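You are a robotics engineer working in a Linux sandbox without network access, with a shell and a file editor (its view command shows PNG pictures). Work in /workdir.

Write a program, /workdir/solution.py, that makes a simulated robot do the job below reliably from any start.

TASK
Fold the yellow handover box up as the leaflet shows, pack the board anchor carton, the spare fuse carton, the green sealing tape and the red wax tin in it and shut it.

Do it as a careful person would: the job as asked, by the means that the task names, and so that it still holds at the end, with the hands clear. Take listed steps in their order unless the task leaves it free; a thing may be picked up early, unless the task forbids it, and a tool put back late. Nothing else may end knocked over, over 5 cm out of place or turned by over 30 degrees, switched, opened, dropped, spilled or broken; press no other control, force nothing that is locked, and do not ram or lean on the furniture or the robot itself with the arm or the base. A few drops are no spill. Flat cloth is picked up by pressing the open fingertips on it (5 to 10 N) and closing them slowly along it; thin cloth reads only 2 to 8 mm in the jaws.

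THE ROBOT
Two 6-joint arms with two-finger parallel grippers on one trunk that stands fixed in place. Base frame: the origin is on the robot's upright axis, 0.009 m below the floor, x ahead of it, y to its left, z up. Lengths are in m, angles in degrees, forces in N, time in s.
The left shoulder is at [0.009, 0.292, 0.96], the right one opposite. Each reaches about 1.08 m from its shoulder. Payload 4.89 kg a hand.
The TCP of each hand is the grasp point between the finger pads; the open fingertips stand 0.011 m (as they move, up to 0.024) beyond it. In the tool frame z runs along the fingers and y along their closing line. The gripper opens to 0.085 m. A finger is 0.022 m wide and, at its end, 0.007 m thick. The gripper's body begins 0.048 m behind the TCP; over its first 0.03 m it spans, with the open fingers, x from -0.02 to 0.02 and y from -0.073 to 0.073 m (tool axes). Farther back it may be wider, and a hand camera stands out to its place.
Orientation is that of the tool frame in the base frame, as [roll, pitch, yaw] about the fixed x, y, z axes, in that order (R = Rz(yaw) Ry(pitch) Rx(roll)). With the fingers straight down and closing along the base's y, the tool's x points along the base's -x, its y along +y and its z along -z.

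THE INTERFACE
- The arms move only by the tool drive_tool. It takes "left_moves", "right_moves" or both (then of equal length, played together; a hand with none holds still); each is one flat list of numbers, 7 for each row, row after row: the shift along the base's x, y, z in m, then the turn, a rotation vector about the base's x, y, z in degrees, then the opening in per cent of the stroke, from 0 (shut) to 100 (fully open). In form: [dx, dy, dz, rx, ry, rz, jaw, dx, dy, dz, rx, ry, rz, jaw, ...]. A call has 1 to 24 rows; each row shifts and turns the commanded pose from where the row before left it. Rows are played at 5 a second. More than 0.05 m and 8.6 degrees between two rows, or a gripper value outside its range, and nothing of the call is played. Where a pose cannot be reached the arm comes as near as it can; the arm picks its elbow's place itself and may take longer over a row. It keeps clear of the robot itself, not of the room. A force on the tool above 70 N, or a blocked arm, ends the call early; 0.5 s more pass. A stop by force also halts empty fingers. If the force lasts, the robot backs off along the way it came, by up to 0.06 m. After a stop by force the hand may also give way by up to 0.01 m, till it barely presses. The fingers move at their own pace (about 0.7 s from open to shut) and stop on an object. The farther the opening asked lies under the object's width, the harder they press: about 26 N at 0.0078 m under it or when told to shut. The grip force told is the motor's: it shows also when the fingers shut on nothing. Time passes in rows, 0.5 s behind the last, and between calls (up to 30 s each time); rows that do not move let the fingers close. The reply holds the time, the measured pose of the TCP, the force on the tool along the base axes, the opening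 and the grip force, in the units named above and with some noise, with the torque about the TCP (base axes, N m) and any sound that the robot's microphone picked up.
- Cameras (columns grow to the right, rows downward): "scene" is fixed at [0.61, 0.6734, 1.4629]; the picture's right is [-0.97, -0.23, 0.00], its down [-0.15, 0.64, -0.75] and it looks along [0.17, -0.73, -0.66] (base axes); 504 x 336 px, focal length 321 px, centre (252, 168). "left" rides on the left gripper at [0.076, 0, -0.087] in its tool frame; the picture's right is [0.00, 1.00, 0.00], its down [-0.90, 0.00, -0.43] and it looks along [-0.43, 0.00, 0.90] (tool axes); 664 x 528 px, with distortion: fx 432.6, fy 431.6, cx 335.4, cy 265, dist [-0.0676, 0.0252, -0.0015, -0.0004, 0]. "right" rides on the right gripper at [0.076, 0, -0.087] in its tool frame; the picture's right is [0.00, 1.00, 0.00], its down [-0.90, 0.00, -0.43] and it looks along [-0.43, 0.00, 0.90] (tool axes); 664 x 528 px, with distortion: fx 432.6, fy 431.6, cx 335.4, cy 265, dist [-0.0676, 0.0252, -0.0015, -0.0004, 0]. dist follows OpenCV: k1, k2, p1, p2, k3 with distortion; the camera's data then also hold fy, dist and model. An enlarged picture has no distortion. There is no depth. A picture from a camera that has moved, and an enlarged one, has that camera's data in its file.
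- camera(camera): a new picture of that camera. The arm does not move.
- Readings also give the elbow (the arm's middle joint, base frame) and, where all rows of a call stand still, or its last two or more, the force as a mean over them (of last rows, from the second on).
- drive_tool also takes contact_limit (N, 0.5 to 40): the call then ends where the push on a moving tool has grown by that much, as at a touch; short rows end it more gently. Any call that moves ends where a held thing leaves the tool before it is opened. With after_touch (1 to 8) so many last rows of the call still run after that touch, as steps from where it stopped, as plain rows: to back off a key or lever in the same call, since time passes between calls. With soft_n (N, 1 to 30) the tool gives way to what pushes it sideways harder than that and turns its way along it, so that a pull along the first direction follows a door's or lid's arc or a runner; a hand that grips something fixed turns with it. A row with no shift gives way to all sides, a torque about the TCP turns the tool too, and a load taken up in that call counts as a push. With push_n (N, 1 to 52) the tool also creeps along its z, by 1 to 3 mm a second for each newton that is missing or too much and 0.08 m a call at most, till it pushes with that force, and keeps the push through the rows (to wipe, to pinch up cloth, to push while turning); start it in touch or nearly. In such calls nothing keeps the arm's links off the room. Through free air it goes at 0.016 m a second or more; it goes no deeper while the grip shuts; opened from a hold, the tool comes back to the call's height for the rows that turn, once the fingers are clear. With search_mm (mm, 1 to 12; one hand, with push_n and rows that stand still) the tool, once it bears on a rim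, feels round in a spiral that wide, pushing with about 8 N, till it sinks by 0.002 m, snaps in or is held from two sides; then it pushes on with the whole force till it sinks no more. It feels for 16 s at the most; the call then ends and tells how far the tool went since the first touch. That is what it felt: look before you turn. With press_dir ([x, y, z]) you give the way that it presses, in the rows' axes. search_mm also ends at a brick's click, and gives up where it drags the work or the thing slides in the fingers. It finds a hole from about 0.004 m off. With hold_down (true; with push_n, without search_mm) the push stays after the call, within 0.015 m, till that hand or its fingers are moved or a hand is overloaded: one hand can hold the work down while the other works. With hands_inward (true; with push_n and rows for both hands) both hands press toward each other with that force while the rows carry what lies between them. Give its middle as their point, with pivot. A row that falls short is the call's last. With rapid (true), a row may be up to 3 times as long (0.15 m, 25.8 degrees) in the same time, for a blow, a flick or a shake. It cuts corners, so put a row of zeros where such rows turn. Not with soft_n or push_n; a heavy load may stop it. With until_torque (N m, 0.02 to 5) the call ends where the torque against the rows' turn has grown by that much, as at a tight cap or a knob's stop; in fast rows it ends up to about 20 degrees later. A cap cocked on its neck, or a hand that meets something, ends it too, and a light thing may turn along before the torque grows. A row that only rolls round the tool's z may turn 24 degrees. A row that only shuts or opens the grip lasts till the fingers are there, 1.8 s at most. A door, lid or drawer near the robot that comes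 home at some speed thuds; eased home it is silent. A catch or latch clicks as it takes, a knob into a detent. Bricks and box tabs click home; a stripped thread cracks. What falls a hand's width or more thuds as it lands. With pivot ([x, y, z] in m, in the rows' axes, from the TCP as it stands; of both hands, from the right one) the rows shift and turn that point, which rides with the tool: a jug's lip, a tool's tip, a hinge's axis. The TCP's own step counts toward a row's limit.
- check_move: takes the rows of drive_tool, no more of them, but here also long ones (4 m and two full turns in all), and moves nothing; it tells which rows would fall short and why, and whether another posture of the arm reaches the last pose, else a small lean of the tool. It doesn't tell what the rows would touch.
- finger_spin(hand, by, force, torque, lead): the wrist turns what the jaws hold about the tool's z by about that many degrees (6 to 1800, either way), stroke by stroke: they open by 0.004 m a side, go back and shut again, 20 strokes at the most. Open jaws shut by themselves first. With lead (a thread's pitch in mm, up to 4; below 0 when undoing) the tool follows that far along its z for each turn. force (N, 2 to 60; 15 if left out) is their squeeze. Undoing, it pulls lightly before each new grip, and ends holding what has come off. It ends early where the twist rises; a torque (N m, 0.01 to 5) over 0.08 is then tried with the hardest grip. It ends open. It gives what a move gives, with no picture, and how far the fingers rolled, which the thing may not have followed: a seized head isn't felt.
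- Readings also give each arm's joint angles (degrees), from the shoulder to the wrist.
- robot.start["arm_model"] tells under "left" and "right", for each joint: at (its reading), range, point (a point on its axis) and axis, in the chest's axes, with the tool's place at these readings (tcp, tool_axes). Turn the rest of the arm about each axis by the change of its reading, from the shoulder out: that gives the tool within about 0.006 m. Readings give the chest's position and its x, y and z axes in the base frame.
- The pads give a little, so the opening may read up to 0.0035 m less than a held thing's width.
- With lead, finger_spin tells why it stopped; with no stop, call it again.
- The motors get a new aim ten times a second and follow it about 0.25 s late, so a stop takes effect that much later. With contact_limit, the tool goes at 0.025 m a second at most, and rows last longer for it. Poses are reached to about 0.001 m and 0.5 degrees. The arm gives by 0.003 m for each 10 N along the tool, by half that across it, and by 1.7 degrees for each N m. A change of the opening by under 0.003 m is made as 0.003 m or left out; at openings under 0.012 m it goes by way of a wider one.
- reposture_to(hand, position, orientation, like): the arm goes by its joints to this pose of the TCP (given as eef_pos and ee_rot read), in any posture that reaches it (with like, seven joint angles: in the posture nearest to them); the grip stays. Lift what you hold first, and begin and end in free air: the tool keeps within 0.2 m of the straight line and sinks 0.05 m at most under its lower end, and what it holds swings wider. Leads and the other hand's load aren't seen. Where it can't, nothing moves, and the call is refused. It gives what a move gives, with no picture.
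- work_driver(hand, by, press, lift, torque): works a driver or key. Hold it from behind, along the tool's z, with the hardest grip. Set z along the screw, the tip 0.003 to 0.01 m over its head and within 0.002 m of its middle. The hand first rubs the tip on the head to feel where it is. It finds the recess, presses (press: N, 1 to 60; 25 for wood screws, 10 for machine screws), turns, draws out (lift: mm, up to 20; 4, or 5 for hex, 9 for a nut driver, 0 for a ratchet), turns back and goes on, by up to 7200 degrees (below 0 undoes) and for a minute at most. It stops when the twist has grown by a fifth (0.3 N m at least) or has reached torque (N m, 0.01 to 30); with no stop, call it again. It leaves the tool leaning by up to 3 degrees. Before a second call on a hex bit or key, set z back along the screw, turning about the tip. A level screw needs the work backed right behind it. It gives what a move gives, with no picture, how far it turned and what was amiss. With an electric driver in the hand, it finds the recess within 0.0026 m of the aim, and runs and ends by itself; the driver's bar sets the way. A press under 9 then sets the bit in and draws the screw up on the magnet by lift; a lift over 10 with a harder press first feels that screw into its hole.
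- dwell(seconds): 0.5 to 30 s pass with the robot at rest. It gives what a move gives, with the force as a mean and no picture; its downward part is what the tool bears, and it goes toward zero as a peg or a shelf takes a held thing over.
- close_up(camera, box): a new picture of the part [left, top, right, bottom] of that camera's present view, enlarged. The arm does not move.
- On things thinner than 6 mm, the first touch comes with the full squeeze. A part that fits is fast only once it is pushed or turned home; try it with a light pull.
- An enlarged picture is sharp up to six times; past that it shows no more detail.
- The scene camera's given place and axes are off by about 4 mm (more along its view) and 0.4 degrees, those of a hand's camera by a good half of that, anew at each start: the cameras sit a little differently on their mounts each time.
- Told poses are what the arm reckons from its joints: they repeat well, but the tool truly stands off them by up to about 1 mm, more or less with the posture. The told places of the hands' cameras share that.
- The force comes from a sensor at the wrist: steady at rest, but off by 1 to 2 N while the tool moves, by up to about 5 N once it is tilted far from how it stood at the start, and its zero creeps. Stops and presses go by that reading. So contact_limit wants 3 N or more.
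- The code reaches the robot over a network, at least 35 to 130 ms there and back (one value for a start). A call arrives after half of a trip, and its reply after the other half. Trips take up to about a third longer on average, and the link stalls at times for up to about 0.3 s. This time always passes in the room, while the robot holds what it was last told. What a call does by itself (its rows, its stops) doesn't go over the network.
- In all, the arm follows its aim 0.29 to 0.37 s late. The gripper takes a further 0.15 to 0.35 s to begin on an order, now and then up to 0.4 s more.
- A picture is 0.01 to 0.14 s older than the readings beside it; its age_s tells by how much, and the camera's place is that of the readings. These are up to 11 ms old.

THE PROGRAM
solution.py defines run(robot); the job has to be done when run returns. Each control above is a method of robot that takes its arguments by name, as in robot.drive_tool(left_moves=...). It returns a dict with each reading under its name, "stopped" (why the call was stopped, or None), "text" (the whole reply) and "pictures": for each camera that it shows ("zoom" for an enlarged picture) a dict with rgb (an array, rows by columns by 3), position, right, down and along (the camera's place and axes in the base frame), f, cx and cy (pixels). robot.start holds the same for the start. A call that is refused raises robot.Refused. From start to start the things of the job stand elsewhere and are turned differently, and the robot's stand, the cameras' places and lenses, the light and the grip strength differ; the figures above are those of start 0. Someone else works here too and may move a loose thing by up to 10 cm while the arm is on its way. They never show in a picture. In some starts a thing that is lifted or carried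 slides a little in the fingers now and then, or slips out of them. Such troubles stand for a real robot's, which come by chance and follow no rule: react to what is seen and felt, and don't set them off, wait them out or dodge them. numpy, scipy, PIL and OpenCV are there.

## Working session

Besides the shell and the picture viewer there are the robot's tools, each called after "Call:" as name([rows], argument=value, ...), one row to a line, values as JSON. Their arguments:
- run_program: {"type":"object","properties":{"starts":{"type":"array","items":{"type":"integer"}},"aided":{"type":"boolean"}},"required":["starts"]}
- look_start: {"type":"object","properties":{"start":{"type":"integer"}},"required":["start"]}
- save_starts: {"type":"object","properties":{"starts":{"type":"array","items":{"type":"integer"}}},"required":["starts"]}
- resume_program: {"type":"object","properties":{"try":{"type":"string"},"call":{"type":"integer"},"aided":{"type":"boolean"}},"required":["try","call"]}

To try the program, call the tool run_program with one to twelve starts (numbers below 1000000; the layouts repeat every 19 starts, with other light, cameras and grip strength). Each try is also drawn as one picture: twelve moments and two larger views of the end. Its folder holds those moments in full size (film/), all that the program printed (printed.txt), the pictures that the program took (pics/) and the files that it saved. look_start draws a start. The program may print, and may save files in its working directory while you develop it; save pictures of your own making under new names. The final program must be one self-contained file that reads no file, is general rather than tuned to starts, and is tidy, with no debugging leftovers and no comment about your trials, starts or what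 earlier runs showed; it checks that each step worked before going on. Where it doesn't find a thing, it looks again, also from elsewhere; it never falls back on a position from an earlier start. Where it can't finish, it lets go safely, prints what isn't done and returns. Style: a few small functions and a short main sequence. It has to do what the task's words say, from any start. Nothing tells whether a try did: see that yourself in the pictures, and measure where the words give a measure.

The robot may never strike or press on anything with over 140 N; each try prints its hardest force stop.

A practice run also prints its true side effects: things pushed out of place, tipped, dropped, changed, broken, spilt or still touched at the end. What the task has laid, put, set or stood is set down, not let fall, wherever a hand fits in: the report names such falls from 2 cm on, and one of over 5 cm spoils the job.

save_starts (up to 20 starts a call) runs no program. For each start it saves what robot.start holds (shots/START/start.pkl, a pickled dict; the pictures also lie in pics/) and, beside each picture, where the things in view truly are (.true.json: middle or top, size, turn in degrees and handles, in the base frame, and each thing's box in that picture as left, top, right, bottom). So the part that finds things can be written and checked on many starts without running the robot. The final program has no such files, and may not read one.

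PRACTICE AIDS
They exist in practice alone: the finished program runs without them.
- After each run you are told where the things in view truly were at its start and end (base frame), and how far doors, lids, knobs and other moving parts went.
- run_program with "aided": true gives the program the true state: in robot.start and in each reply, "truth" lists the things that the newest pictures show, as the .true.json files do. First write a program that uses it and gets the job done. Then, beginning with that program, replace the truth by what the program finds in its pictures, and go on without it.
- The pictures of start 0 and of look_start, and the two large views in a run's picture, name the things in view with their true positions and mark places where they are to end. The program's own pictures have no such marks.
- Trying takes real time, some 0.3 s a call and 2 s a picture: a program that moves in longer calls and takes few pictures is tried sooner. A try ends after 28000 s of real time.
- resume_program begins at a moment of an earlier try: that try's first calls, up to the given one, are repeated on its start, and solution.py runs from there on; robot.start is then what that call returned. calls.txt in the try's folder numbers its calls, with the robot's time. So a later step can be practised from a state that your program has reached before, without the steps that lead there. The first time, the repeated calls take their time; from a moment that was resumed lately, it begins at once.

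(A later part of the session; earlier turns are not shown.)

```bash
cd /workdir && cat dev/fold.py dev/front.py dev/lid.py dev/dbg.py dev/y2.py
```

```text
# ---------------------------------------------------------------- folding

def swing(hinge, out, radius, angle, behind=0.0):
    """The point of a panel that is folded up by angle about its hinge; behind is the way off its outer side."""
    return hinge + radius * (cos(angle) * out + sin(angle) * Z) + behind * (sin(angle) * out - cos(angle) * Z)


def expect(rig, low, high, *creases):
    for name in creases:
        if not low < rig.known[name] < high:
            raise Failed(f"the {name} stands at {rig.known[name]:.0f} degrees")


def pry_up(rig, hand, axes, hinge, out, width, to, press=10, give=0.0):
    """Lifts a flat panel by pressing one pad against its edge and going along that edge's arc."""
    def at(radius, angle=0, up=0.0):
        return pose(swing(hinge, out, radius - give * min(angle / 25, 1), angle) + (up - CARD / 2) * Z, axes, 85, out)

    for attempt in range(4):
        rig.travel(hand, at(width + 7, up=70))
        rig.move(hand, at(width + 7, up=7))
        free = rig.force(hand)
        rig.move(hand, at(width + 7, up=-2.5), step=3)
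        level = rig.tip(hand, out)[2]
        rig.move(hand, at(width + 7, up=level - 2), at(width - 0.45 * press, up=level - 2), step=3)
        radius = (rig.tip(hand, out) - hinge) @ out - 0.45 * press
        rig.move(hand, at(radius, up=level - 1))
        for angle in (4, *np.linspace(10, to, 6)):
            rig.move(hand, at(radius, angle - 3, level - 0.5), at(radius, angle, level - 0.5), step=max(3, width / 40))
            pressure = (rig.force(hand) - free) @ (cos(angle) * out + sin(angle) * Z)
            if pressure < 2:
                break
            radius -= np.clip((press - pressure) * 0.25, -1.5, 1.5)
        else:
            rig.wait(2)
            rig.move(hand, at(width + 12, to), step=4)
            return
        press += 2
    raise Failed("a panel could not be lifted")


def bend_over(rig, hand, axes, hinge, out, width, to):
    """Pushes a half raised panel over to that angle and lets it spring back slowly; False if it was not felt."""
    def at(angle):
        if angle < 95:
            point = swing(hinge, out, width, angle, CARD / 2) + 12 * axes[:, 2]
        else:
            point = swing(hinge, out, width - 12, angle, CARD / 2)
        return pose(point, axes, 85, out)

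    outside = hinge + (width + 8) * out
    rig.move(hand, pose(outside + width * Z, axes, 85, out), pose(outside + 4 * Z, axes, 85, out))
    free = rig.force(hand)
    rig.move(hand, *[at(a) for a in np.linspace(20, to, 20)], step=12)
    rig.wait(4)
    felt = np.linalg.norm(rig.force(hand) - free) > 2
    rig.move(hand, *[at(a) for a in np.linspace(to, 45, 12)], pose(outside + 75 * Z, axes, 85, out))
    return felt


def fold_panel(rig, camera_side, hinge, out, width, to):
    axes = pointing(camera_side, out, 6)
    hinge = np.array([*hinge, CARD / 2])
    for attempt in range(2):
        pry_up(rig, "left", axes, hinge, out, width, 55)
        if bend_over(rig, "left", axes, hinge, out, width, to):
            return
    raise Failed("a panel could not be bent over")


def fold_ear(rig, hand, side, end):
    """Grips an ear and turns it round its hinge, with the side wall leaning out so that the ear clears the floor."""
    def at(angle, gap=0, lean=7, away=(0, 0, 0)):
        along = cos(angle) * end * Y - sin(angle) * side * X
        point = turn(side * Y, lean) @ (40 * along + 26 * Z) + (side * HALF_X, end * EAR_Y, CARD / 2)
        return *pose(point + away, pointing(side * along, side * X, lean))[:2], gap

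    beside = 24 * side * X
    for attempt in range(2):
        rig.travel(hand, at(0, 85, 0, beside - 10 * Z))
        rig.move(hand, at(0, 30, 4, beside / 3), at(0, 8), at(0), at(0), at(0), step=5)
        held = holds_card(rig, hand) and rig.move(hand, *[at(a) for a in np.linspace(0, 140, 20)])
        if held:
            rig.wait(4)
            rig.move(hand, *[at(a) for a in np.linspace(140, 82, 9)], at(82, lean=1))
        rig.set_gap(hand, 25)
        rig.move(hand, rig.shifted(hand, 60 * Z))
        if held:
            rig.known.update({f"{SIDES[side]} {ENDS[end]} ear": 81, f"{SIDES[side]} side": 88})
            return
    raise Failed("an ear could not be held")


def holds_card(rig, hand):
    return 1 < rig.gap(hand) < 7


def place_blank(rig):
    """bring the blank within reach"""
    def upright(x, y):
        return pose((x, y, 60), pointing(-X))

    tasks = [(["left"], upright(133, 45)), (["left"], upright(128, 133)), (HANDS, upright(128, -133)),
             (["right"], upright(FRONT_X, -65))]
    slide_box(rig, tasks, [(-80, -80), (-80, 80), (-20, -185)], [(-152, 310, 143), (-215, 376, 85)])


def raise_sides(rig):
    """raise the sides"""
    hold_down(rig, "right", (0, -50), pointing(-X, -Y, 40))
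    for side, where in SIDES.items():
        fold_panel(rig, Y, (side * HALF_X, 45), side * X, 52, 176)
        rig.known.update({f"{where} side": 93, f"{where} back ear": -43, f"{where} front ear": -43})
    stand_by(rig, "left")
    if not fit_box(rig, [take_view(rig, "left")]):
        raise Failed("the sides do not stand")
    expect(rig, 70, 115, "far side", "near side")


def turn_ears_in(rig):
    """turn the ears in"""
    for side in SIDES:
        fold_ear(rig, "left", side, 1)
    let_go(rig, "right")
    look(rig)
    hand = max(HANDS, key=lambda each: spare_reach(rig, each, pose((128, -133, 60), pointing(-X))))
    if hand == "left":
        hold_down(rig, "right", (-20, -185), pointing(-X, -Y, 30), 25)
    else:
        hold_down(rig, "left", (0, 50), pointing(-X, Y, 40))
    for side in SIDES:
        fold_ear(rig, hand, side, -1)
    stand_by(rig, hand)
    let_go(rig, OTHER[hand])
    look(rig)
    expect(rig, 75, 100, "far side", "near side")

def inner_wall(wall, top, inner, reach, behind=0.0):
    """A point of the inner wall, for the angles of the front wall's three creases."""
    fold = swing(swing(FRONT_HINGE, -Y, WALL, wall), -Y, WALL_TOP, wall + top)
    return swing(fold, -Y, reach, wall + top + inner, behind)


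def grip_inner_wall(wall, top, inner, gap=0):
    return pose(inner_wall(wall, top, inner, 28), pointing(-X, Y, wall + top + inner - 90), gap)


def straddle(inside, outside):
    """Way point with one fingertip on each of two points, astride a corner of the box."""
    span = inside - outside
    out = -np.sign(span[1]) * Y
    return pose(outside, pointing(-X, out, np.degrees(np.arctan2(span[2], abs(span[1])))), np.linalg.norm(span), out)


def raise_front(rig):
    """raise the front wall"""
    def scoop(angle, radius=110, depth=22):
        return pose(swing(FRONT_HINGE, -Y, radius, angle) + depth * leaning[:, 2], leaning, 55, -Y)

    leaning = pointing(-X, -Y, 25)
    hold_down(rig, "left", (0, 0), pointing(-X, Y, 40))
    for attempt in range(2):
        pry_up(rig, "right", pointing(-X, -Y, 6), FRONT_HINGE, -Y, 109.5, 45, press=9, give=2.5)
        rig.move("right", scoop(45, 125, 0), scoop(25, 125, 10), scoop(13, 120))
        rig.move("right", *[scoop(a) for a in np.linspace(13, 57, 8)], step=10)
        rig.move("right", grip_inner_wall(51, 7, 7, 20), *[grip_inner_wall(51, 7, 7)] * 5, step=5)
        if holds_card(rig, "right"):
            rig.move("right", grip_inner_wall(70, 5, 7), grip_inner_wall(88, 3, 7), step=8)
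            return
    raise Failed("the front wall could not be taken hold of")


def crease_inner_wall(rig):
    """Bends the inner wall over while the front wall is laid back, so that it does not catch the ears."""
    for angles in (((70, 5, 7), (51, 7, 7), (25, 10, 35), (4, 11, 85)), ((35, 5, 60), (70, 0, 30))):
        rig.move("right", *[grip_inner_wall(*each) for each in angles], step=8)
        rig.wait(3)
        if not holds_card(rig, "right"):
            raise Failed("the inner wall slipped out")
    rig.move("right", grip_inner_wall(37, 0, 48), *[grip_inner_wall(37, 0, 48, 30)] * 3)
    rig.move("right", rig.shifted("right", 40 * Z))


def roll_front(rig):
    """roll the front wall over the ears"""
    def outside(z):
        return np.array([FRONT_X, -HALF_Y - CARD / 2, z])

    crease_inner_wall(rig)
    span = inner_wall(90, 4, 66, 38, 3) - outside(41)
    tips = [inner_wall(wall, 2, inner, 38, 3) for wall, inner in ((37, 48), (52, 56), (70, 62), (90, 68))]
    rig.move("right", *[straddle(tip, tip - span) for tip in (tips[0] + (0, -35, 60), tips[0] + (0, -25, 0))])
    rig.move("right", *[straddle(tip, tip - span) for tip in tips], step=6)
    for top, inner, z in ((10, 80, 41), (15, 95, 38), (25, 105, 33), (40, 110, 26), (55, 110, 20), (70, 110, 18)):
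        if rig.force("right")[2] > 35:
            raise Failed("the inner wall jams")
        tcp, axes, gap = straddle(inner_wall(90, top, inner, 38, 1.4), outside(z))
        rig.move("right", *[(tcp, axes, max(gap, 14))] * 2, step=4)


def lock_front(rig):
    """lock the tabs of the front wall"""
    def thumb(z):
        return pose((62, -92 - (z - 56) / 5, z), pointing(Y, Y, 12))

    rig.move("right", pose((FRONT_X, -EAR_Y, 20), pointing(-X, -X, 30), 14), step=6)
    let_go(rig, "left")
    rig.travel("left", thumb(72))
    free, rig.heard = rig.force("left"), ""
    for gap in (14, 9.5, 8.5, 10, 0):
        rig.set_gap("right", 14)
        rig.set_gap("right", gap)
        for z in range(54, 25, -4):
            rig.move("left", thumb(z), step=3)
            if (rig.force("left") - free)[2] > (30 if gap == 14 else 42):
                break
        rig.wait(3)
        rig.move("left", thumb(72), step=5)
        if "click" in rig.heard:
            break
    stand_by(rig, "left")
    rig.set_gap("right", 40)
    rig.move("right", rig.shifted("right", 70 * Z))
    if "click" not in rig.heard:
        raise Failed("the tabs did not click")
    rig.known.update({"front": 90, "wall top": 88, "inner wall": 92, "far front ear": 90, "near front ear": 90})

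HOLDING = pointing(-X, -X, 25)


def on_lid(wall, lid, reach, behind=0.0):
    return swing(swing(BACK_HINGE, Y, WALL, wall), Y, reach, wall + lid, behind)


def on_flap(wall, lid, flap, reach, behind=0.0):
    return swing(on_lid(wall, lid, LID), Y, reach, wall + lid + flap, behind)


def place_tray(rig):
    """bring the lid within reach"""
    tasks = [(["right"], pose((12, 132, 60), HOLDING)), (["right"], pose((40, 41, 60), pointing(-X, -X, 12))),
             (["left"], pose((118, 290, 60), pointing(-X))), (["left"], pose((0, 150, 300), pointing(-X)))]
    slide_box(rig, tasks, [(-80, -80), (-80, 80), (-40, 290)], [(-105, 376, 95), (150, 310, 140)])
    expect(rig, 80, 100, "front")


def raise_back(rig):
    """raise the back wall"""
    length, leaning = WALL + LID + FLAP, pointing(-X, Y, 15)

    def scoop(angle, radius=length, depth=25):
        return pose(swing(BACK_HINGE, Y, radius, angle, CARD / 2) + depth * leaning[:, 2], leaning, 85, Y)

    hold_down(rig, "right", (10, 0), HOLDING)
    pry_up(rig, "left", pointing(-X, Y, 6), BACK_HINGE, Y, length, 40, press=8, give=1)
    rig.move("left", scoop(30, length + 20, 0), scoop(15, length + 18, 10), scoop(6, length + 14))
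    rig.move("left", *[scoop(a) for a in np.linspace(6, 90, 15)], step=20)
    rig.wait(3)
    rig.move("left", *[scoop(a) for a in np.linspace(90, 30, 8)], scoop(30, length + 50))
    rig.known["back"] = 38
    let_go(rig, "right")
    look(rig)
    expect(rig, 20, 70, "back")


def pin_lid(rig):
    """fold the wings and the flap"""
    def pin(share):
        point = on_lid(share * rig.known["back"], 0, 25, -CARD / 2) + (12, 0, 5)
        return pose(point, HOLDING, 85, Y)

    rig.travel("right", pin(1.2))
    free = rig.force("right")
    rig.move("right", *[pin(share) for share in np.linspace(1, 0, 8)], step=5)
    bear_down(rig, "right", free, 45)
    rig.known.update(back=0, lid=0)
    stand_by(rig, "left")
    if not fit_box(rig, [take_view(rig, "left")]):
        raise Failed("the lid does not lie flat")


def fold_wings(rig):
    """fold the wings and the flap"""
    for side, where in SIDES.items():
        fold_panel(rig, Y, (side * WING_X, 290), side * X, 42.5, 175)
        rig.known[f"{where} wing"] = 97
    fold_panel(rig, -X, (0, HALF_Y + WALL + LID), Y, FLAP, 98)
    rig.known.update(flap=54, back=25, lid=1)
    stand_by(rig, "left")
    let_go(rig, "right")
    look(rig)

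# ---- development aids ----
import builtins, pickle, os, traceback
def log(*a):
    with open('log.txt','a') as f: builtins.print(*a,file=f)
def print(*a): log(*a); builtins.print(*a)
def _f(v,n=0): return ','.join('%.*f'%(n,x) for x in v)
_AB={'near':'l','far':'r','front':'f','back':'b'}
def _abbr(k):
    return {'front':'fw','back':'bw','flap':'lf','near wing':'llw','far wing':'rlw'}.get(k) or ''.join(_AB.get(w,w[0]) for w in k.split())
class Spy:
    def __init__(s,robot):
        s._r=robot; s.start=robot.start; s.Refused=robot.Refused; s.n=0; s.truth={}; s.fresh=set(); s.rig=None; s.note(robot.start)
    def note(s,r):
        if r.get('truth'):
            s.fresh=set()
            for t in r['truth']:
                k=t['name'].replace('yellow handover box','').strip() or 'box'; s.truth[k]=t; s.fresh.add(k)
    def true_pose(s):
        b=s.truth['box']; A=[];B=[]
        for k,q in (('left side',(-91.5,0)),('right side',(91.5,0)),('back wall',(0,96.5)),('front wall',(0,-96.5))):
            if k in s.fresh: A.append(q);B.append(np.array(s.truth[k]['pivot'][:2])*1000)
        A=np.array(A+[(0,0)])@(1,1j);B=np.array(B+[np.array(b['centre'][:2])*1000])@(1,1j)
        yaw=np.degrees(np.angle(((B-B.mean())*np.conj(A-A.mean())).sum())) if len(A)>3 else b['yaw']
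        c=(B-A*np.exp(1j*np.radians(yaw))).mean()
        return np.array([c.real,c.imag,(sum(b['foot_top_z'])+b['centre'][2])*1000/3-1.4]),yaw
    def ang(s):
        g=s.rig
        if 'box' not in s.truth or g is None: return ''
        c,yaw=s.true_pose()
        return '| %s y%.1f t%d '%(_f(g.local(c),1),yaw-g.known['yaw'],s.truth['box']['tilt'])+s.changed()
    def changed(s):
        old=s.__dict__.setdefault('old',{}); out=[]
        for k,t in sorted(s.truth.items()):
            if 'now' in t and k in s.fresh and abs(t['now']-old.get(k,0))>0.7: old[k]=t['now']; out.append(''.join(w[0] for w in k.split())+'=%.0f'%t['now'])
        return ' '.join(out)
    def __getattr__(s,name):
        fn=getattr(s._r,name)
        def call(**kw):
            r=fn(**kw); s.n+=1; s.note(r); g=s.rig
            if g is None: return r
            extra=[l for l in r['text'].split('\n') if l and not l.startswith(('left_','right_','chest','time_s','left joints','right joints'))]
            extra=' | '.join(extra).replace('the force on the tool changed by as much as was asked; the commanded pose now lies on the row\'s line, as far along as the tool got','touch')[:260]
            if name=='drive_tool':
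                g.reading=r
                for h in ('left','right'):
                    if h+'_moves' in kw: log(s.n,h[0].upper(),_f(g.tip(h),1),'g%.1f'%g.gap(h),'F',_f(g.force(h),1),s.ang(),extra and '!! '+extra)
            if name=='dwell':
                c=s.changed()
                if c or extra: log(s.n,'wait',c,extra and '!! '+extra)
            if name=='camera':
                pickle.dump(dict(camera=kw['camera'],picture=r['pictures'][kw['camera']],known=dict(g.known),truth={k:s.truth[k] for k in s.fresh},pose=s.true_pose() if 'box' in s.truth else None),open('v%03d.pkl'%s.n,'wb'))
            return r
        return call
_fit=fit
def fit(figures,shape,views,spreads):
    q=_fit(figures,shape,views,spreads); s=SPY[0]
    if shape is box_shape:
        e=''
        if 'box' in s.truth: c,yaw=s.true_pose(); e='err %s y%.1f'%(_f((frame(figures)[0]-c)@frame(figures)[1],1),figures['yaw']-yaw)
        T={''.join(w[0] for w in k.split()):t['now'] for k,t in s.truth.items() if 'now' in t}
        log(s.n,'FIT %.2f'%q,_f(frame(figures)[0],1),'%.1f'%figures['yaw'],e,' '.join('%s=%.0f'%(_abbr(k),figures[k])+('/%.0f'%T[_abbr(k)] if _abbr(k) in T else '') for k in PANELS if figures.get(k)))
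    return q
SPY=[]
def snap(rig,c=(0,0,30),r=170):
    s=rig.robot
    cam=SC[0] if SC else s._r.camera(camera='scene')['pictures']['scene']
    if not SC: s.n+=1
    SC[:]=[cam]
    d=rig.world(np.array(c,float))/1000-cam['position']; z=d@cam['along']; u=cam['cx']+cam['f']*(d@cam['right'])/z; v=cam['cy']+cam['f']*(d@cam['down'])/z; w=cam['f']*r/1000/z
    s.close_up(camera='scene',box=[int(max(0,u-w)),int(max(0,v-w/1.5)),int(min(504,u+w)),int(min(336,v+w/1.5))]); log(s.n,'snap',s.ang())
SC=[]
def checkpoint(rig,name):
    pickle.dump(dict(n=rig.robot.n,name=name,at=rig.reading['left_eef_pos'],state={k:v for k,v in rig.__dict__.items() if k not in('robot','reading')}),open('cp_%s.pkl'%name,'wb')); log('== checkpoint',name,rig.robot.n,'t=%.0f'%rig.reading['time_s'])
def begin(robot):
    spy=Spy(robot); SPY[:]=[spy]; cp=None
    if RESUME:
        cp=min(map(pickle.loads,RESUME),key=lambda c:np.linalg.norm(np.subtract(c['at'],robot.start['left_eef_pos']))); spy.n=cp['n']
    rig=Rig(spy); spy.rig=rig
    if cp: rig.__dict__.update(cp['state'])
    return rig,cp and cp['name']
def dev_run(robot,steps):
    rig,done=begin(robot); names=[f.__name__ for f in steps]
    for f in steps[names.index(done)+1 if done in names else 0:]:
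        try: f(rig)
        except Exception as e:
            print('FAILED',f.__name__,repr(e)); log(traceback.format_exc()[-600:]); snap(rig,(0,50,30),260); return
        rig.wait(0.5); checkpoint(rig,f.__name__)
    print('DONE')
_best=best_shift
def best_shift(rig,*a):
    s=_best(rig,*a); log('SHIFT',_f(s),'reach',[round(float(max(spare_reach(rig,h,(w[0]+s,*w[1:])) for h in hs))) for hs,w in a[0]],'edge',[round(float(off_table_edge(rig,rig.world(s+(*p,0))))) for p in a[1]]); return s
_spot=spot_item
def spot_item(rig,view,item,level):
    ok=_spot(rig,view,item,level); t=rig.robot.truth.get(item.name); e=''
    if ok:
        f,d=rig.items[item.name]; e=_f(rig.local(f))
        if t: e+=' err %s a%.0f'%(_f(f-np.array([*t['centre'][:2],t['foot_top_z'][0]])*1000,1),(np.degrees(np.arctan2(d[1],d[0]))-t['yaw']+90)%180-90)
    log(rig.robot.n,'ITEM',item.name,ok,e); return ok
def run(robot): dev_run(robot,[survey,place_blank,raise_sides,turn_ears_in,raise_front,roll_front,lock_front,place_tray,raise_back,pin_lid,fold_wings])
```

```bash
cd /workdir && for s in 7 14; do echo "== $s"; grep -E 'FIT|SHIFT|ITEM|!!|checkpoint|FAILED' runs/037_start$s/log.txt | cut -c1-260; done
```

```text
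== 7
3 FIT 1.00 732.9,183.3,745.8 9.4 err -4.1,-4.0,7.9 y-0.6 
34 FIT 0.96 736.6,187.8,735.5 9.8 err 0.6,-0.3,-2.4 y-0.2 
38 ITEM red wax tin True 159,-385,12 err 1.3,-0.8,-2.5 a-11
38 ITEM spare fuse carton False 
38 ITEM board anchor carton True 62,-386,12 err 3.9,0.4,-2.5 a-0
38 ITEM green sealing tape True 58,-300,12 err 1.6,-1.1,-2.5 a34
42 ITEM spare fuse carton False 
46 ITEM spare fuse carton True 159,-299,12 err 2.7,-1.2,-2.5 a1
== checkpoint survey 47 t=66
55 FIT 0.95 736.6,188.1,735.5 10.0 err 0.6,-0.0,-2.4 y-0.0 
SHIFT 0,0,0 reach [99, 132, 22, 54] edge [106, 94, 173]
== checkpoint place_blank 56 t=76
60 R -0.4,-50.5,7.9 g0.0 F -1.4,-0.4,3.4 | -0.7,-0.2,2.4 y-0.3 t0  !! stopped in row 8 (right hand): touch
67 FIT 0.98 736.8,188.1,735.5 10.0 err 0.9,0.1,-2.4 y0.3 
109 FIT 1.00 737.9,187.1,735.5 9.8 err 1.2,-0.2,-2.4 y0.4 rs=94/91 rbe=-38/-40 rfe=-43/-40 ls=97/93 lbe=-41/-43 lfe=-47/-43
== checkpoint raise_sides 110 t=172
136 FIT 0.95 737.8,187.2,735.5 9.6 err 1.1,0.0,-2.4 y0.6 rs=90/88 rbe=81/81 rfe=-39/-40 ls=94/90 lbe=81/81 lfe=-43/-43
140 R -20.0,-185.2,7.1 g0.0 F -1.3,-0.5,3.4 | -1.2,0.1,2.4 y-0.2 t0  !! stopped in row 8 (right hand): touch
147 FIT 1.00 737.9,187.3,735.5 9.6 err 1.3,0.0,-2.4 y0.3 rs=89/88 rbe=81/81 rfe=-39/-40 ls=91/90 lbe=81/81 lfe=-45/-43
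175 FIT 0.95 738.7,187.4,735.5 9.4 err 1.4,-0.2,-2.4 y0.4 rs=91/89 rbe=81/81 rfe=83/81 ls=103/89 lbe=81/81 lfe=81/81
FAILED turn_ears_in Failed('the near side stands at 103 degrees')
== 14
3 FIT 1.00 824.9,-28.3,745.2 4.6 err 0.2,4.3,0.9 y-0.1 
34 FIT 0.94 825.0,-32.1,744.2 4.6 err 0.1,0.6,-0.1 y-0.4 
38 ITEM red wax tin True -13,-288,12 err 0.0,-0.8,0.2 a-76
38 ITEM spare fuse carton True -88,-325,12 err 1.7,-0.5,0.2 a-0
38 ITEM board anchor carton True 33,-378,12 err 2.0,-1.2,0.2 a-1
38 ITEM green sealing tape True -45,-414,12 err 0.5,0.9,0.2 a59
== checkpoint survey 39 t=60
47 FIT 0.96 825.0,-32.0,744.2 4.6 err 0.1,0.7,-0.1 y-0.4 
SHIFT -80,40,0 reach [26, 69, 41, 157] edge [86, 48, 170]
51 L -0.4,20.0,5.6 g0.0 F 0.0,0.4,2.2 | -0.1,-0.6,0.1 y0.1 t0  !! stopped in row 10 (left hand): touch
63 FIT 0.95 756.3,-5.9,744.2 1.6 err -0.0,0.7,-0.4 y-0.4 
SHIFT -20,10,0 reach [27, 67, 55, 164] edge [75, 44, 154]
67 L 0.9,20.5,5.3 g0.0 F 0.1,0.8,2.1 | 0.3,-0.7,0.1 y-0.1 t0  !! stopped in row 9 (left hand): touch
79 FIT 0.92 741.1,0.5,744.2 0.9 err 0.1,0.2,-0.4 y-0.1 
SHIFT 0,0,0 reach [20, 59, 53, 161] edge [80, 51, 157]
== checkpoint place_blank 80 t=120
84 R -0.2,-49.7,5.4 g0.0 F 0.6,-0.6,-0.1 | -0.3,-0.1,0.1 y0.2 t0  !! stopped in row 9 (right hand): touch
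91 FIT 0.94 741.3,0.3,744.2 1.0 err 0.5,-0.1,-0.1 y-0.1 
133 FIT 0.99 743.1,-0.4,744.2 0.6 err 0.9,0.1,-0.1 y0.1 rs=93/91 rbe=-36/-38 rfe=-43/-38 ls=96/92 lbe=-40/-42 lfe=-45/-42
== checkpoint raise_sides 134 t=222
160 FIT 0.96 742.7,-0.4,744.2 0.4 err 0.3,-0.0,-0.4 y0.4 rs=90/89 rbe=81/81 rfe=-38/-38 ls=93/89 lbe=81/81 lfe=-41/-42
164 L 0.3,50.8,6.0 g0.0 F -1.2,1.3,3.2 | -0.3,-0.0,0.1 y-0.1 t0  !! stopped in row 9 (left hand): touch
171 FIT 0.91 742.9,0.3,744.2 0.2 err 0.5,0.7,-0.4 y-0.1 rs=90/89 rbe=81/81 rfe=-38/-38 ls=93/89 lbe=81/81 lfe=-41/-42
199 FIT 0.97 742.7,-0.3,744.2 0.6 err 0.7,0.4,-0.4 y-0.4 rs=91/88 rbe=81/81 rfe=83/81 ls=91/89 lbe=81/81 lfe=81/81
== checkpoint turn_ears_in 200 t=368
204 L 0.4,0.3,5.9 g0.0 F -2.3,1.4,3.3 | -0.3,-0.3,0.1 y-0.2 t0  !! stopped in row 9 (left hand): touch
211 FIT 0.92 743.0,0.0,744.2 0.2 err 0.4,0.6,-0.1 y-0.1 rs=91/88 rbe=81/81 rfe=84/81 ls=91/89 lbe=81/81 lfe=81/81
== checkpoint raise_front 243 t=443
254 R -16.8,-80.0,37.4 g33.1 F -0.8,-0.6,2.8 | -0.4,0.2,0.1 y0.2 t0 fw=90 iw=23 ls=90 rs=90 wt=97 !! stopped in row 3 (right hand): the held thing left the tool; the commanded pose is now the measured one
255 R -17.6,-83.7,29.3 g26.1 F 0.1,0.4,2.3 | -0.4,0.2,0.1 y0.2 t0 iw=45 lfe=91 rfe=91 wt=98 !! stopped in row 4 (right hand): the held thing left the tool; the commanded pose is now the measured one
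256 R -17.7,-87.0,21.6 g20.3 F 0.4,3.9,1.0 | -0.4,-0.0,0.1 y0.2 t0 fw=89 iw=63 lfe=90 rfe=90 wt=97 !! stopped in row 4 (right hand): the held thing left the tool; the commanded pose is now the measured one
== checkpoint roll_front 258 t=482
316 wait iw=99 wt=81 !! heard: click, click
== checkpoint lock_front 322 t=594
330 FIT 0.99 745.5,-1.6,744.2 0.1 err 0.5,0.1,-0.4 y0.1 fw=92/90 wt=88/82 iw=92/97 rs=93/90 rbe=82/81 rfe=90/90 ls=89/90 lbe=81/81 lfe=90/90
SHIFT 0,0,0 reach [113, 104, 101, 96] edge [83, 56, 61]
== checkpoint place_tray 331 t=604
335 R 10.8,-0.8,7.1 g0.0 F -1.4,0.0,2.3 | -0.7,-0.2,0.1 y-0.1 t0  !! stopped in row 8 (right hand): touch
342 FIT 0.99 745.8,-1.5,744.2 0.1 err 1.0,0.3,-0.1 y0.1 fw=92/90 wt=88/82 iw=92/97 rs=94/90 rbe=82/81 rfe=90/90 ls=87/90 lbe=81/81 lfe=90/90
372 FIT 0.94 744.8,-1.6,744.2 0.2 err 0.6,0.5,-0.4 y0.3 fw=89/90 wt=89/82 iw=92/97 bw=11/-0 rs=92/90 rbe=82/81 rfe=90/90 ls=88/90 lbe=81/81 lfe=90/90
FAILED raise_back Failed('the back stands at 11 degrees')
```

```bash
cd /workdir && cat old/dev1/lid.py old/dev1/x9.py; cat tmp/off.py; ls runs/037_start14 | head -50
```

```text
BACK_HINGE = np.array([0, HALF_Y, CARD / 2])
LID_START, LID_LENGTH, WING_X = 149.7, 183.0, 87.0


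def on_lid(wall, lid, reach, behind=0.0):
    return swing(swing(BACK_HINGE, Y, 53.2, wall), Y, reach, wall + lid, behind)


def on_flap(wall, lid, flap, reach, behind=0.0):
    return swing(on_lid(wall, lid, LID_LENGTH), Y, reach, wall + lid + flap, behind)


def crease_back(rig):
    def grip(wall, lid, flap, gap=0, reach=20):
        return pose(on_flap(wall, lid, flap, reach), pointing(-X, Y, 90 - wall - lid - flap), gap)

    def through(start, end):
        rig.move("left", *[grip(*angles) for angles in np.linspace(start, end, 16)], step=20)
        rig.wait(3)

    rig.travel("left", grip(0, 0, 62, 36, 80))
    rig.move("left", grip(0, 0, 62, 36, 22), *[grip(0, 0, 62)] * 5, step=10)
    through((0, 0, 62), (3, 80, 45))
    through((3, 80, 45), (84, 22, 32))
    rig.move("left", *[grip(*angles) for angles in np.linspace((84, 22, 32), (42, 42, 50), 6)], *[grip(42, 42, 50, 30)] * 3)
    rig.move("left", grip(42, 42, 50, 30, 80))


def shut_lid(rig):
    def behind_lid(lid):
        return straddle(on_lid(90, lid, 45, CARD / 2), outside)

    def before_flap(lid, flap, off=4):
        return pose(on_flap(90, lid, flap, 21, off), pointing(-X, -Y, 55))

    outside = np.array([0, HALF_Y + CARD / 2, 46])
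    span = on_lid(90, 50, 45, 3) - outside
    tips = [on_lid(wall, lid, 45, 3) for wall, lid in ((42, 42), (58, 46), (74, 48), (90, 50))]
    tips = [tips[0] + (0, 50, 90), tips[0] + (0, 30, 0), *tips]
    rig.travel("left", straddle(tips[0], tips[0] - span))
    rig.move("left", straddle(tips[1], tips[1] - span))
    snap(rig,(0,0,80),200)
    for tip in tips[2:]: rig.move("left", straddle(tip, tip - span), step=6)
    checkpoint(rig,'upright')
    rig.move("right", rig.local(rig.measured("right")))
    rig.move("right", rig.shifted("right", (0, -10, 10)), rig.shifted("right", (0, -60, 20)), before_flap(66, 50, 50))
    rig.move("left", behind_lid(58), behind_lid(66), step=3)
    rig.move("right", before_flap(66, 50, 10), step=8)
    for flap in (62, 75, 88, 101): rig.move("right", before_flap(66, flap), step=3)
    snap(rig,(0,0,80),200)
    for lid in (71, 75, 79.5): rig.move("right", before_flap(lid, 101), step=4)
    rig.move("left", behind_lid(73), behind_lid(81), step=3)
    rig.move("right", rig.shifted("right", (0, -50, 35)), step=8)
    for lid in (86, 91, 96): rig.move("left", behind_lid(lid), step=3)
    rig.wait(4)
    rig.move("left", rig.shifted("left", (0, 6, 20)), rig.shifted("left", (0, 30, 100)), step=8)
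def keep(rig,hand,f=42): rig.move(hand,*[rig.shifted(hand)]*3,push_n=f,press_dir=[0,0,-1],hold_down=True)
def stage1(rig):
    h='right'; d=turn(Z,35)@-X; side=turn(Z,90)@d
    hold_down(rig,h,(20,190),pointing(side,d,28)); keep(rig,h); snap(rig,(0,150,30),200)
    rig.robot.quiet=True
    for s in (1,-1):
        fold_panel(rig,'left',Y,(s*WING_X,290),s*X,42,175); snap(rig,(0,150,30),200)
    fold_panel(rig,'left',-X,(0,LID_START+LID_LENGTH),Y,43.3,98)
    rig.move('left',pose((-50,430,150),pointing(-X),85))
    let_go(rig,h); hold_down(rig,h,(0,-10),pointing(side,d,20)); keep(rig,h);  snap(rig,(0,100,0),300); true_frame(rig)
    checkpoint(rig,'wings'); rig.robot.quiet=False
    crease_back(rig); rig.move('left',pose((0,300,330),pointing(-X),85)); let_go(rig,h); stand_by(rig,h); snap(rig,(0,100,0),300)
    checkpoint(rig,'back')
def stage2(rig):
    h='right'; rig.robot.camera(camera='scene'); rig.robot.camera(camera='right'); snap(rig); true_frame(rig)
    for name,to in (('red wax tin',(-44,38)),('spare fuse carton',(34,38)),('board anchor carton',(-33,-31)),('green sealing tape',(45,-31))):
        t=rig.robot.truth[name]; c=rig.axes.T@(np.array(t['centre'])*1000-rig.origin); w=t['size'][1]*1000
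        a=rig.axes.T@turn(Z,t['yaw'])@X if 'carton' in name else -X
        A=pointing(a*np.sign(-a[0]),-X,10 if 'tin' in name or 'fuse' in name else 0); B=A if a[1]==0 else turn(Z,-np.degrees(np.arctan(a[1]/a[0])))@A
        p=np.array([c[0],c[1],18]); q=np.array([*to,18-12+2.8])
        g=lambda p,A,gap: (*pose(p,A,w)[:2],gap)
        rig.travel(h,g(p+30*Z,A,w+16)); rig.move(h,g(p,A,w+16)); rig.move(h,*[g(p,A,w-4)]*3); print(rig.reading['right_grip_force'])
        rig.move(h,g(p+65*Z,A,w-4),g(q+74*Z,B,w-4),g(q+10*Z,B,w-4),step=20)
        rig.move(h,g(q-4*Z,B,w-4),step=2,contact_limit=4)
        rig.move(h,*[rig.shifted(h,gap=w+8)]*3); rig.move(h,rig.shifted(h,100*Z))
    stand_by(rig,h); snap(rig); true_frame(rig)
    checkpoint(rig,'packed')
def stage3(rig):
    h='right'; A=pointing(-X,-Y,35)
    rig.travel(h,pose((0,-91,64),A)); rig.move(h,pose((0,-91,50),A),step=2); keep(rig,h,25)
    rig.move('left',pose((0,300,330),pointing(-X),85))
    shut_lid(rig); stand_by(rig,'left'); stand_by(rig,'right'); snap(rig); rig.wait(20); snap(rig)
    checkpoint(rig,'shut')
def run(robot):
    rig=begin(robot); stage1(rig); stage2(rig); stage3(rig)
import sys,time,pickle,glob; sys.path[:0]=['/workdir/tmp']
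from PIL import Image
exec(''.join(open('/workdir/dev/%s.py'%f).read() for f in ('core','see','plan','items')))
def shots(d): return [pickle.load(open(f,'rb')) for f in sorted(glob.glob('/workdir/runs/%s/v*.pkl'%d))]
class FakeRig(Rig):
    def __init__(s,known): s.known=dict(known)
def overlay(v,f,shape=None):
    so=(shape or box_shape)(f); on=v.on_outline(f,so); px=v.pixels(f,np.vstack(so)); m=v.misses(f,so); im=np.ascontiguousarray(v.picture['rgb']).astype(np.uint8).copy()
    im[v.hidden>0]=im[v.hidden>0]//2+np.array([0,0,90],np.uint8)
    for p,e in zip(px[on],m[on]): cv2.circle(im,tuple(p.round().astype(int).tolist()),2,(0,255,0) if abs(e)<2.5 else (255,0,0),-1)
    return im
calls.txt
cp_lock_front.pkl
cp_place_blank.pkl
cp_place_tray.pkl
cp_raise_front.pkl
cp_raise_sides.pkl
cp_roll_front.pkl
cp_survey.pkl
cp_turn_ears_in.pkl
film
film.png
log.txt
pics
printed.txt
solution.py
v003.pkl
v009.pkl
v014.pkl
v018.pkl
v022.pkl
v026.pkl
v030.pkl
v034.pkl
v038.pkl
v045.pkl
v047.pkl
v061.pkl
v063.pkl
v077.pkl
v079.pkl
v091.pkl
v133.pkl
v158.pkl
v160.pkl
v171.pkl
v197.pkl
v199.pkl
v211.pkl
v328.pkl
v330.pkl
v342.pkl
v370.pkl
v372.pkl
```

View /workdir/runs/037_start14/film.png

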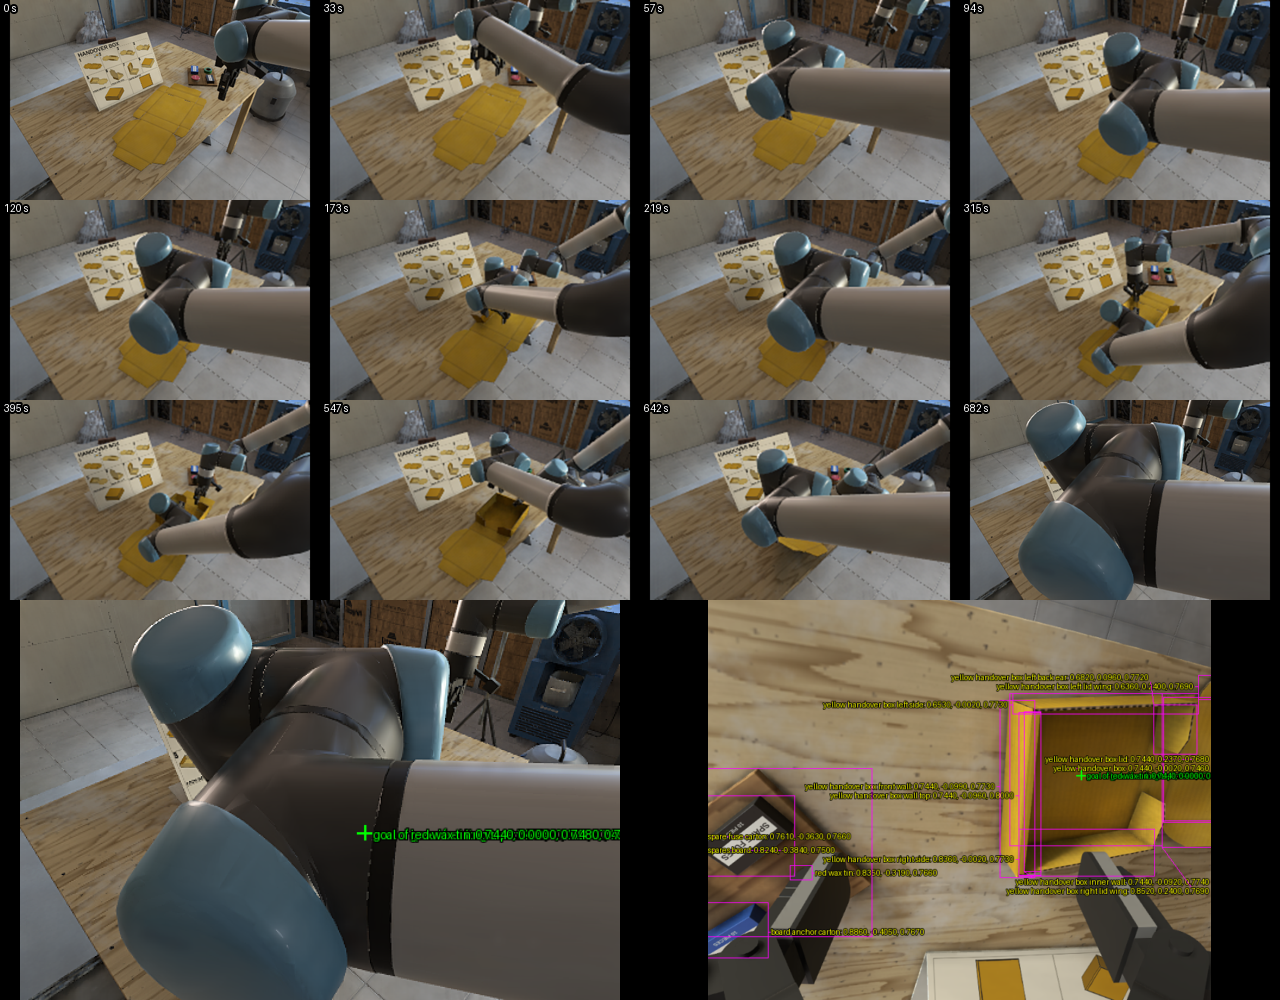

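```bash
cd /workdir && sed -n '/checkpoint roll_front/,$p' runs/037_start14/log.txt | cut -c1-200; ls tmp; ls runs
```

```text
== checkpoint roll_front 258 t=482
259 R -18.2,-89.0,27.7 g19.9 F -1.7,13.8,15.0 | -0.8,-1.2,0.1 y0.4 t0 iw=66 wt=94 
260 L 0.0,-0.7,5.5 g0.0 F 2.2,0.8,36.3 | -0.8,-1.2,0.1 y0.4 t0  
261 L -4.6,-0.8,87.8 g0.0 F -1.5,1.6,0.7 | -0.4,-4.4,0.1 y0.7 t0 iw=68 wt=93 
263 L 62.3,-95.0,71.6 g0.0 F -0.7,0.6,1.0 | -0.4,-4.4,0.4 y0.7 t0 iw=70 wt=92 
264 R -17.4,-92.5,27.9 g19.5 F -1.9,5.2,17.3 | -0.4,-4.4,0.4 y0.7 t0  
265 R -17.4,-92.6,27.9 g19.5 F -1.8,5.0,17.4 | -0.4,-4.4,0.1 y0.7 t0 iw=71 wt=91 
266 L 62.5,-91.7,55.3 g0.0 F -0.7,-0.4,3.9 | -0.4,-4.4,0.1 y0.7 t0 iw=72 
267 L 62.5,-91.8,55.0 g0.0 F -4.1,0.2,10.6 | -0.4,-4.4,0.1 y0.7 t0 wt=90 
268 L 62.5,-91.8,54.9 g0.0 F -4.8,-0.9,16.1 | -0.4,-4.4,0.1 y0.7 t0  
269 L 62.6,-91.8,54.8 g0.0 F -6.0,-3.0,22.8 | -0.4,-4.4,0.1 y0.7 t0 iw=73 
270 L 62.5,-91.8,54.7 g0.0 F -7.4,-2.7,28.1 | -0.4,-4.4,0.4 y0.7 t0  
271 L 62.6,-91.8,54.7 g0.0 F -7.4,-3.4,34.8 | -0.4,-4.4,0.4 y0.7 t0  
273 L 62.6,-94.4,71.6 g0.0 F -0.9,0.7,0.0 | -0.4,-4.4,0.1 y0.7 t0 iw=74 wt=89 
274 R -17.3,-93.0,27.9 g18.7 F -2.1,3.0,17.3 | -0.4,-4.4,0.1 y0.7 t0  
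275 R -17.3,-93.3,28.0 g17.9 F -3.6,0.1,17.5 | -0.4,-4.4,0.1 y0.7 t0 iw=80 wt=85 
276 L 62.6,-91.8,56.0 g0.0 F -1.3,-0.6,4.6 | -0.4,-4.4,0.1 y0.7 t0 iw=82 wt=84 
277 L 62.6,-91.8,55.8 g0.0 F -2.8,-1.6,10.1 | -0.4,-4.4,0.1 y0.7 t0 iw=83 
278 L 62.6,-92.0,55.7 g0.0 F -4.5,-0.9,16.7 | -0.4,-4.4,0.1 y0.7 t0 wt=83 
279 L 62.7,-92.0,55.6 g0.0 F -5.9,-2.6,23.5 | -0.4,-4.4,0.1 y0.7 t0 iw=84 
280 L 62.6,-91.9,55.7 g0.0 F -5.6,-4.2,30.4 | -0.4,-4.4,0.1 y0.7 t0 iw=85 wt=82 
281 L 62.7,-92.0,55.6 g0.0 F -9.5,-4.3,37.2 | -0.4,-4.4,0.1 y0.7 t0  
282 L 62.9,-92.0,55.6 g0.0 F -9.8,-4.9,43.5 | -0.2,-4.4,0.1 y0.8 t0 iw=86 
283 wait iw=87 wt=81 
284 L 62.1,-94.9,71.7 g0.0 F -0.9,0.9,0.0 | -0.2,-4.4,0.1 y0.8 t0 iw=89 wt=79 
285 R -17.6,-93.7,28.4 g16.8 F -1.2,-0.9,3.2 | 0.4,-4.4,1.1 y0.7 t0 iw=87 wt=80 
286 R -18.1,-94.1,28.5 g12.9 F -1.8,-1.1,2.6 | -0.4,-3.0,0.4 y0.5 t0 fw=90 iw=103 wt=71 
287 L 62.5,-91.9,57.7 g0.0 F -1.9,-1.0,7.7 | -0.4,-2.8,0.4 y0.5 t0 iw=104 wt=70 
288 L 62.6,-91.9,57.5 g0.0 F -4.4,-0.2,14.3 | -0.4,-2.8,0.4 y0.5 t0  
289 L 62.7,-91.9,57.3 g0.0 F -4.3,-1.3,20.6 | -0.4,-2.8,0.4 y0.5 t0  
290 L 62.7,-91.9,57.2 g0.0 F -8.5,-1.7,27.8 | -0.4,-2.8,0.4 y0.5 t0 iw=105 
291 L 62.6,-91.8,57.3 g0.0 F -7.4,-3.2,34.8 | -0.4,-2.8,0.4 y0.5 t0  
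292 L 62.6,-91.7,57.2 g0.0 F -9.0,-2.6,40.0 | -0.4,-2.6,0.4 y0.7 t0 iw=105 
293 L 62.7,-91.7,57.1 g0.0 F -11.3,-4.1,46.5 | -0.4,-2.6,0.4 y0.7 t0 fw=90 wt=69 
294 wait iw=106 
295 L 62.5,-94.2,71.6 g0.0 F -0.7,0.9,0.1 | 0.2,-2.0,0.4 y0.4 t0 iw=108 
296 R -17.8,-94.3,28.2 g14.0 F -2.2,-0.3,1.5 | 0.2,-2.0,0.4 y0.4 t0  
297 R -17.8,-94.2,28.1 g10.5 F -2.0,-0.3,1.7 | 0.2,-2.0,0.4 y0.4 t0  
298 L 63.1,-91.4,57.9 g0.0 F -1.0,-0.7,7.5 | 0.2,-2.0,0.4 y0.4 t0  
299 L 63.1,-91.5,57.6 g0.0 F -4.6,-0.7,14.2 | 0.2,-2.0,0.4 y0.4 t0  
300 L 63.2,-91.5,57.5 g0.0 F -5.0,-1.9,20.4 | 0.2,-2.0,0.4 y0.4 t0  
301 L 63.2,-91.5,57.4 g0.0 F -6.1,-4.3,27.5 | 0.2,-2.0,0.4 y0.4 t0  
302 L 63.1,-91.9,57.4 g0.0 F -7.8,-3.7,34.2 | 0.4,-2.0,0.4 y0.5 t0  
303 L 63.1,-91.8,57.3 g0.0 F -7.4,-4.8,39.6 | 0.4,-2.0,0.4 y0.5 t0  
304 L 63.2,-91.8,57.3 g0.0 F -11.0,-4.6,46.3 | 0.4,-1.8,0.4 y0.5 t0  
306 L 62.7,-94.3,72.0 g0.0 F -1.1,0.9,0.4 | 0.4,-1.8,0.4 y0.5 t0  
307 R -17.9,-93.9,27.8 g14.4 F -2.0,-0.1,1.8 | 0.6,-1.8,0.4 y0.5 t0  
308 R -18.0,-93.9,27.7 g9.4 F -1.9,-0.1,1.7 | 1.4,-1.6,0.8 y0.1 t0 iw=110 wt=70 
309 L 62.9,-91.3,57.7 g0.0 F -0.6,-0.2,7.7 | 1.4,-1.6,0.4 y0.1 t0  
310 L 63.0,-91.4,57.5 g0.0 F -4.4,-0.6,14.1 | 1.4,-1.6,0.4 y0.1 t0  
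311 L 63.0,-91.3,57.3 g0.0 F -4.0,-2.0,20.6 | 1.4,-1.6,0.4 y0.1 t0  
312 L 63.0,-91.2,57.2 g0.0 F -5.4,-1.1,25.9 | 1.4,-1.6,0.4 y0.1 t0 iw=109 
313 L 63.0,-90.8,57.1 g0.0 F -7.4,-3.1,33.1 | 1.4,-1.6,0.4 y0.1 t0 wt=72 
314 L 63.1,-90.7,57.0 g0.0 F -8.9,-2.8,39.6 | 1.4,-1.6,0.4 y0.1 t0 iw=107 wt=73 
315 L 63.1,-90.7,56.7 g0.0 F -11.1,-4.3,46.1 | 1.4,-1.6,0.4 y0.1 t0 iw=105 wt=75 
316 wait iw=99 wt=81 !! heard: click, click
317 L 62.3,-94.0,71.7 g0.0 F -0.9,0.7,0.3 | 1.6,-1.6,0.8 y0.1 t0 fw=90 iw=98 wt=82 
319 L -70.8,257.1,228.9 g84.6 F -0.8,0.4,1.1 | 1.8,-1.6,0.8 y-0.1 t0  
320 R -18.7,-93.8,29.6 g40.6 F -1.9,0.1,1.8 | 1.8,-1.8,0.4 y-0.2 t0 iw=97 
321 R -19.7,-94.8,91.0 g40.6 F -2.1,-0.2,1.8 | 1.7,-1.9,0.4 y-0.2 t0  
== checkpoint lock_front 322 t=594
324 L -69.8,257.4,228.6 g84.6 F -1.0,0.7,0.6 | 1.7,-1.9,0.4 y-0.2 t0  
326 R -69.5,-206.6,229.9 g85.0 F 0.1,0.3,-0.7 | 2.0,-1.7,0.4 y-0.2 t0  
330 FIT 0.99 745.5,-1.6,744.2 0.1 err 0.5,0.1,-0.4 y0.1 fw=92/90 wt=88/82 iw=92/97 rs=93/90 rbe=82/81 rfe=90/90 ls=89/90 lbe=81/81 lfe=90/90
SHIFT 0,0,0 reach [113, 104, 101, 96] edge [83, 56, 61]
== checkpoint place_tray 331 t=604
333 R 10.2,-0.1,71.8 g0.0 F -1.9,-0.1,1.6 | -0.7,-0.2,0.4 y-0.1 t0  
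334 R 10.8,-0.6,15.5 g0.0 F -1.8,-0.3,1.8 | -0.7,-0.2,0.4 y-0.1 t0  
335 R 10.8,-0.8,7.1 g0.0 F -1.4,0.0,2.3 | -0.7,-0.2,0.1 y-0.1 t0  !! stopped in row 8 (right hand): touch
336 R 10.8,-0.8,6.8 g0.0 F -4.7,-2.5,16.2 | -0.7,-0.2,0.1 y-0.1 t0  
337 R 10.5,-0.6,6.7 g0.0 F -5.3,-2.9,32.5 | -0.7,-0.2,0.1 y-0.1 t0  
338 R 10.5,-0.7,6.7 g0.0 F -5.0,-3.1,42.9 | -0.7,-0.2,0.1 y-0.1 t0  
339 R 10.4,-0.7,6.7 g0.0 F 0.6,0.6,42.0 | -0.7,-0.2,0.1 y-0.1 t0  
340 R 10.4,-0.7,6.7 g0.0 F 0.3,0.7,42.0 | -0.7,-0.2,0.1 y-0.1 t0  
342 FIT 0.99 745.8,-1.5,744.2 0.1 err 1.0,0.3,-0.1 y0.1 fw=92/90 wt=88/82 iw=92/97 rs=94/90 rbe=82/81 rfe=90/90 ls=87/90 lbe=81/81 lfe=90/90
344 L -0.1,340.8,74.4 g84.6 F -0.5,0.9,0.7 | -1.1,-0.4,0.1 y-0.1 t0  
345 L 0.2,341.1,11.8 g84.6 F -0.4,0.8,0.6 | -1.1,-0.4,0.1 y-0.1 t0  
346 L 0.4,341.3,4.0 g85.4 F -2.3,1.4,5.7 | -1.1,-0.4,0.1 y-0.1 t0  
347 L 0.8,334.3,4.2 g85.4 F -1.5,8.6,5.7 | -1.1,-0.4,0.1 y-0.1 t0  
348 L 0.7,334.3,4.3 g85.4 F -0.4,9.1,4.0 | -1.1,-0.4,0.1 y-0.1 t0  
349 L 0.6,333.4,22.9 g85.0 F 0.8,8.3,0.5 | -1.1,-0.6,0.1 y-0.1 t0 l=3 lf=1 
350 L 0.6,329.3,51.9 g85.0 F -1.8,8.2,1.2 | -1.1,-0.6,0.1 y-0.1 t0 l=7 lf=2 
351 L 0.4,322.2,80.3 g85.0 F -0.5,7.4,1.5 | -1.1,-0.6,0.1 y-0.1 t0 l=11 lf=4 
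352 L 0.5,311.9,107.6 g85.0 F -0.7,7.4,1.9 | -1.1,-0.6,0.1 y-0.1 t0 l=15 lf=4 
353 L 0.4,298.6,133.3 g85.0 F -0.1,4.7,2.1 | -1.1,-0.6,0.1 y-0.1 t0 l=22 
354 L 0.3,283.0,156.2 g85.0 F -0.6,3.7,1.2 | -1.1,-0.6,0.1 y-0.1 t0  
355 L -0.0,263.5,178.3 g85.0 F -1.2,2.9,1.3 | -1.1,-0.6,0.1 y-0.1 t0  
357 L 0.3,276.7,189.8 g84.6 F -1.0,0.6,0.4 | -1.0,-0.7,0.1 y-0.1 t0  
358 L 0.8,341.2,16.5 g84.6 F -0.9,0.8,1.3 | -1.1,-0.6,0.1 y-0.1 t0 l=8 lf=1 
359 L 0.3,122.8,256.7 g84.6 F -1.2,1.3,0.6 | -1.0,-0.5,0.1 y-0.1 t0  
360 L -0.2,51.4,266.6 g84.6 F -0.9,1.1,0.7 | -1.0,-0.5,0.1 y-0.1 t0  
362 L 0.9,335.7,151.4 g84.6 F -0.9,0.6,0.6 | -1.1,-0.6,0.1 y-0.1 t0  
363 R 9.9,-1.2,8.7 g0.0 F -1.5,0.2,1.8 | -1.6,-0.6,0.4 y-0.2 t0  
364 R 9.1,-0.8,108.8 g0.0 F -1.6,-0.2,1.4 | -1.6,-0.6,0.4 y-0.2 t0  
366 L -101.0,375.8,320.1 g84.6 F -0.8,1.2,0.5 | -1.6,-0.5,0.4 y-0.1 t0  
368 R -69.3,-207.4,229.1 g85.0 F 0.3,0.3,-0.5 | -1.6,-0.6,0.4 y-0.2 t0  
372 FIT 0.94 744.8,-1.6,744.2 0.2 err 0.6,0.5,-0.4 y0.3 fw=89/90 wt=89/82 iw=92/97 bw=11/-0 rs=92/90 rbe=82/81 rfe=90/90 ls=88/90 lbe=81/81 lfe=90/90
FAILED raise_back Failed('the back stands at 11 degrees')
Traceback (most recent call last):
  File "solution.py", line 951, in dev_run
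    try: f(rig)
         ~^^^^^
  File "solution.py", line 837, in raise_back
    expect(rig, 20, 70, "back")
    ~~~~~~^^^^^^^^^^^^^^^^^^^^^
  File "solution.py", line 583, in expect
    raise Failed(f"the {name} stands at {rig.known[name]:.0f} degrees")
<run_path>.Failed: the back stands at 11 degrees

374 snap | -0.6,-0.5,0.4 y-0.3 t0 l=14
all0.png
all1.png
col.py
lay.py
m.png
off.py
rect.png
t1.py
t2.py
t3.py
t4.py
top.py
002_start7
003_start7
004_start7
005_start7
006_start7
007_start7
008_start7
009_start7
010_start7
011_start7
012_start7
013_start7
014_start7
015_start7
016_start7
017_start7
018_start7
019_start7
020_start7
021_start7
022_start7
023_start7
024_start7
025_start7
026_start7
027_start7
028_start7
029_start7
030_start7
031_start7
032_start7
033_start7
034_start7
036_start0
036_start12
036_start14
036_start15
036_start2
036_start5
037_start14
037_start7
```

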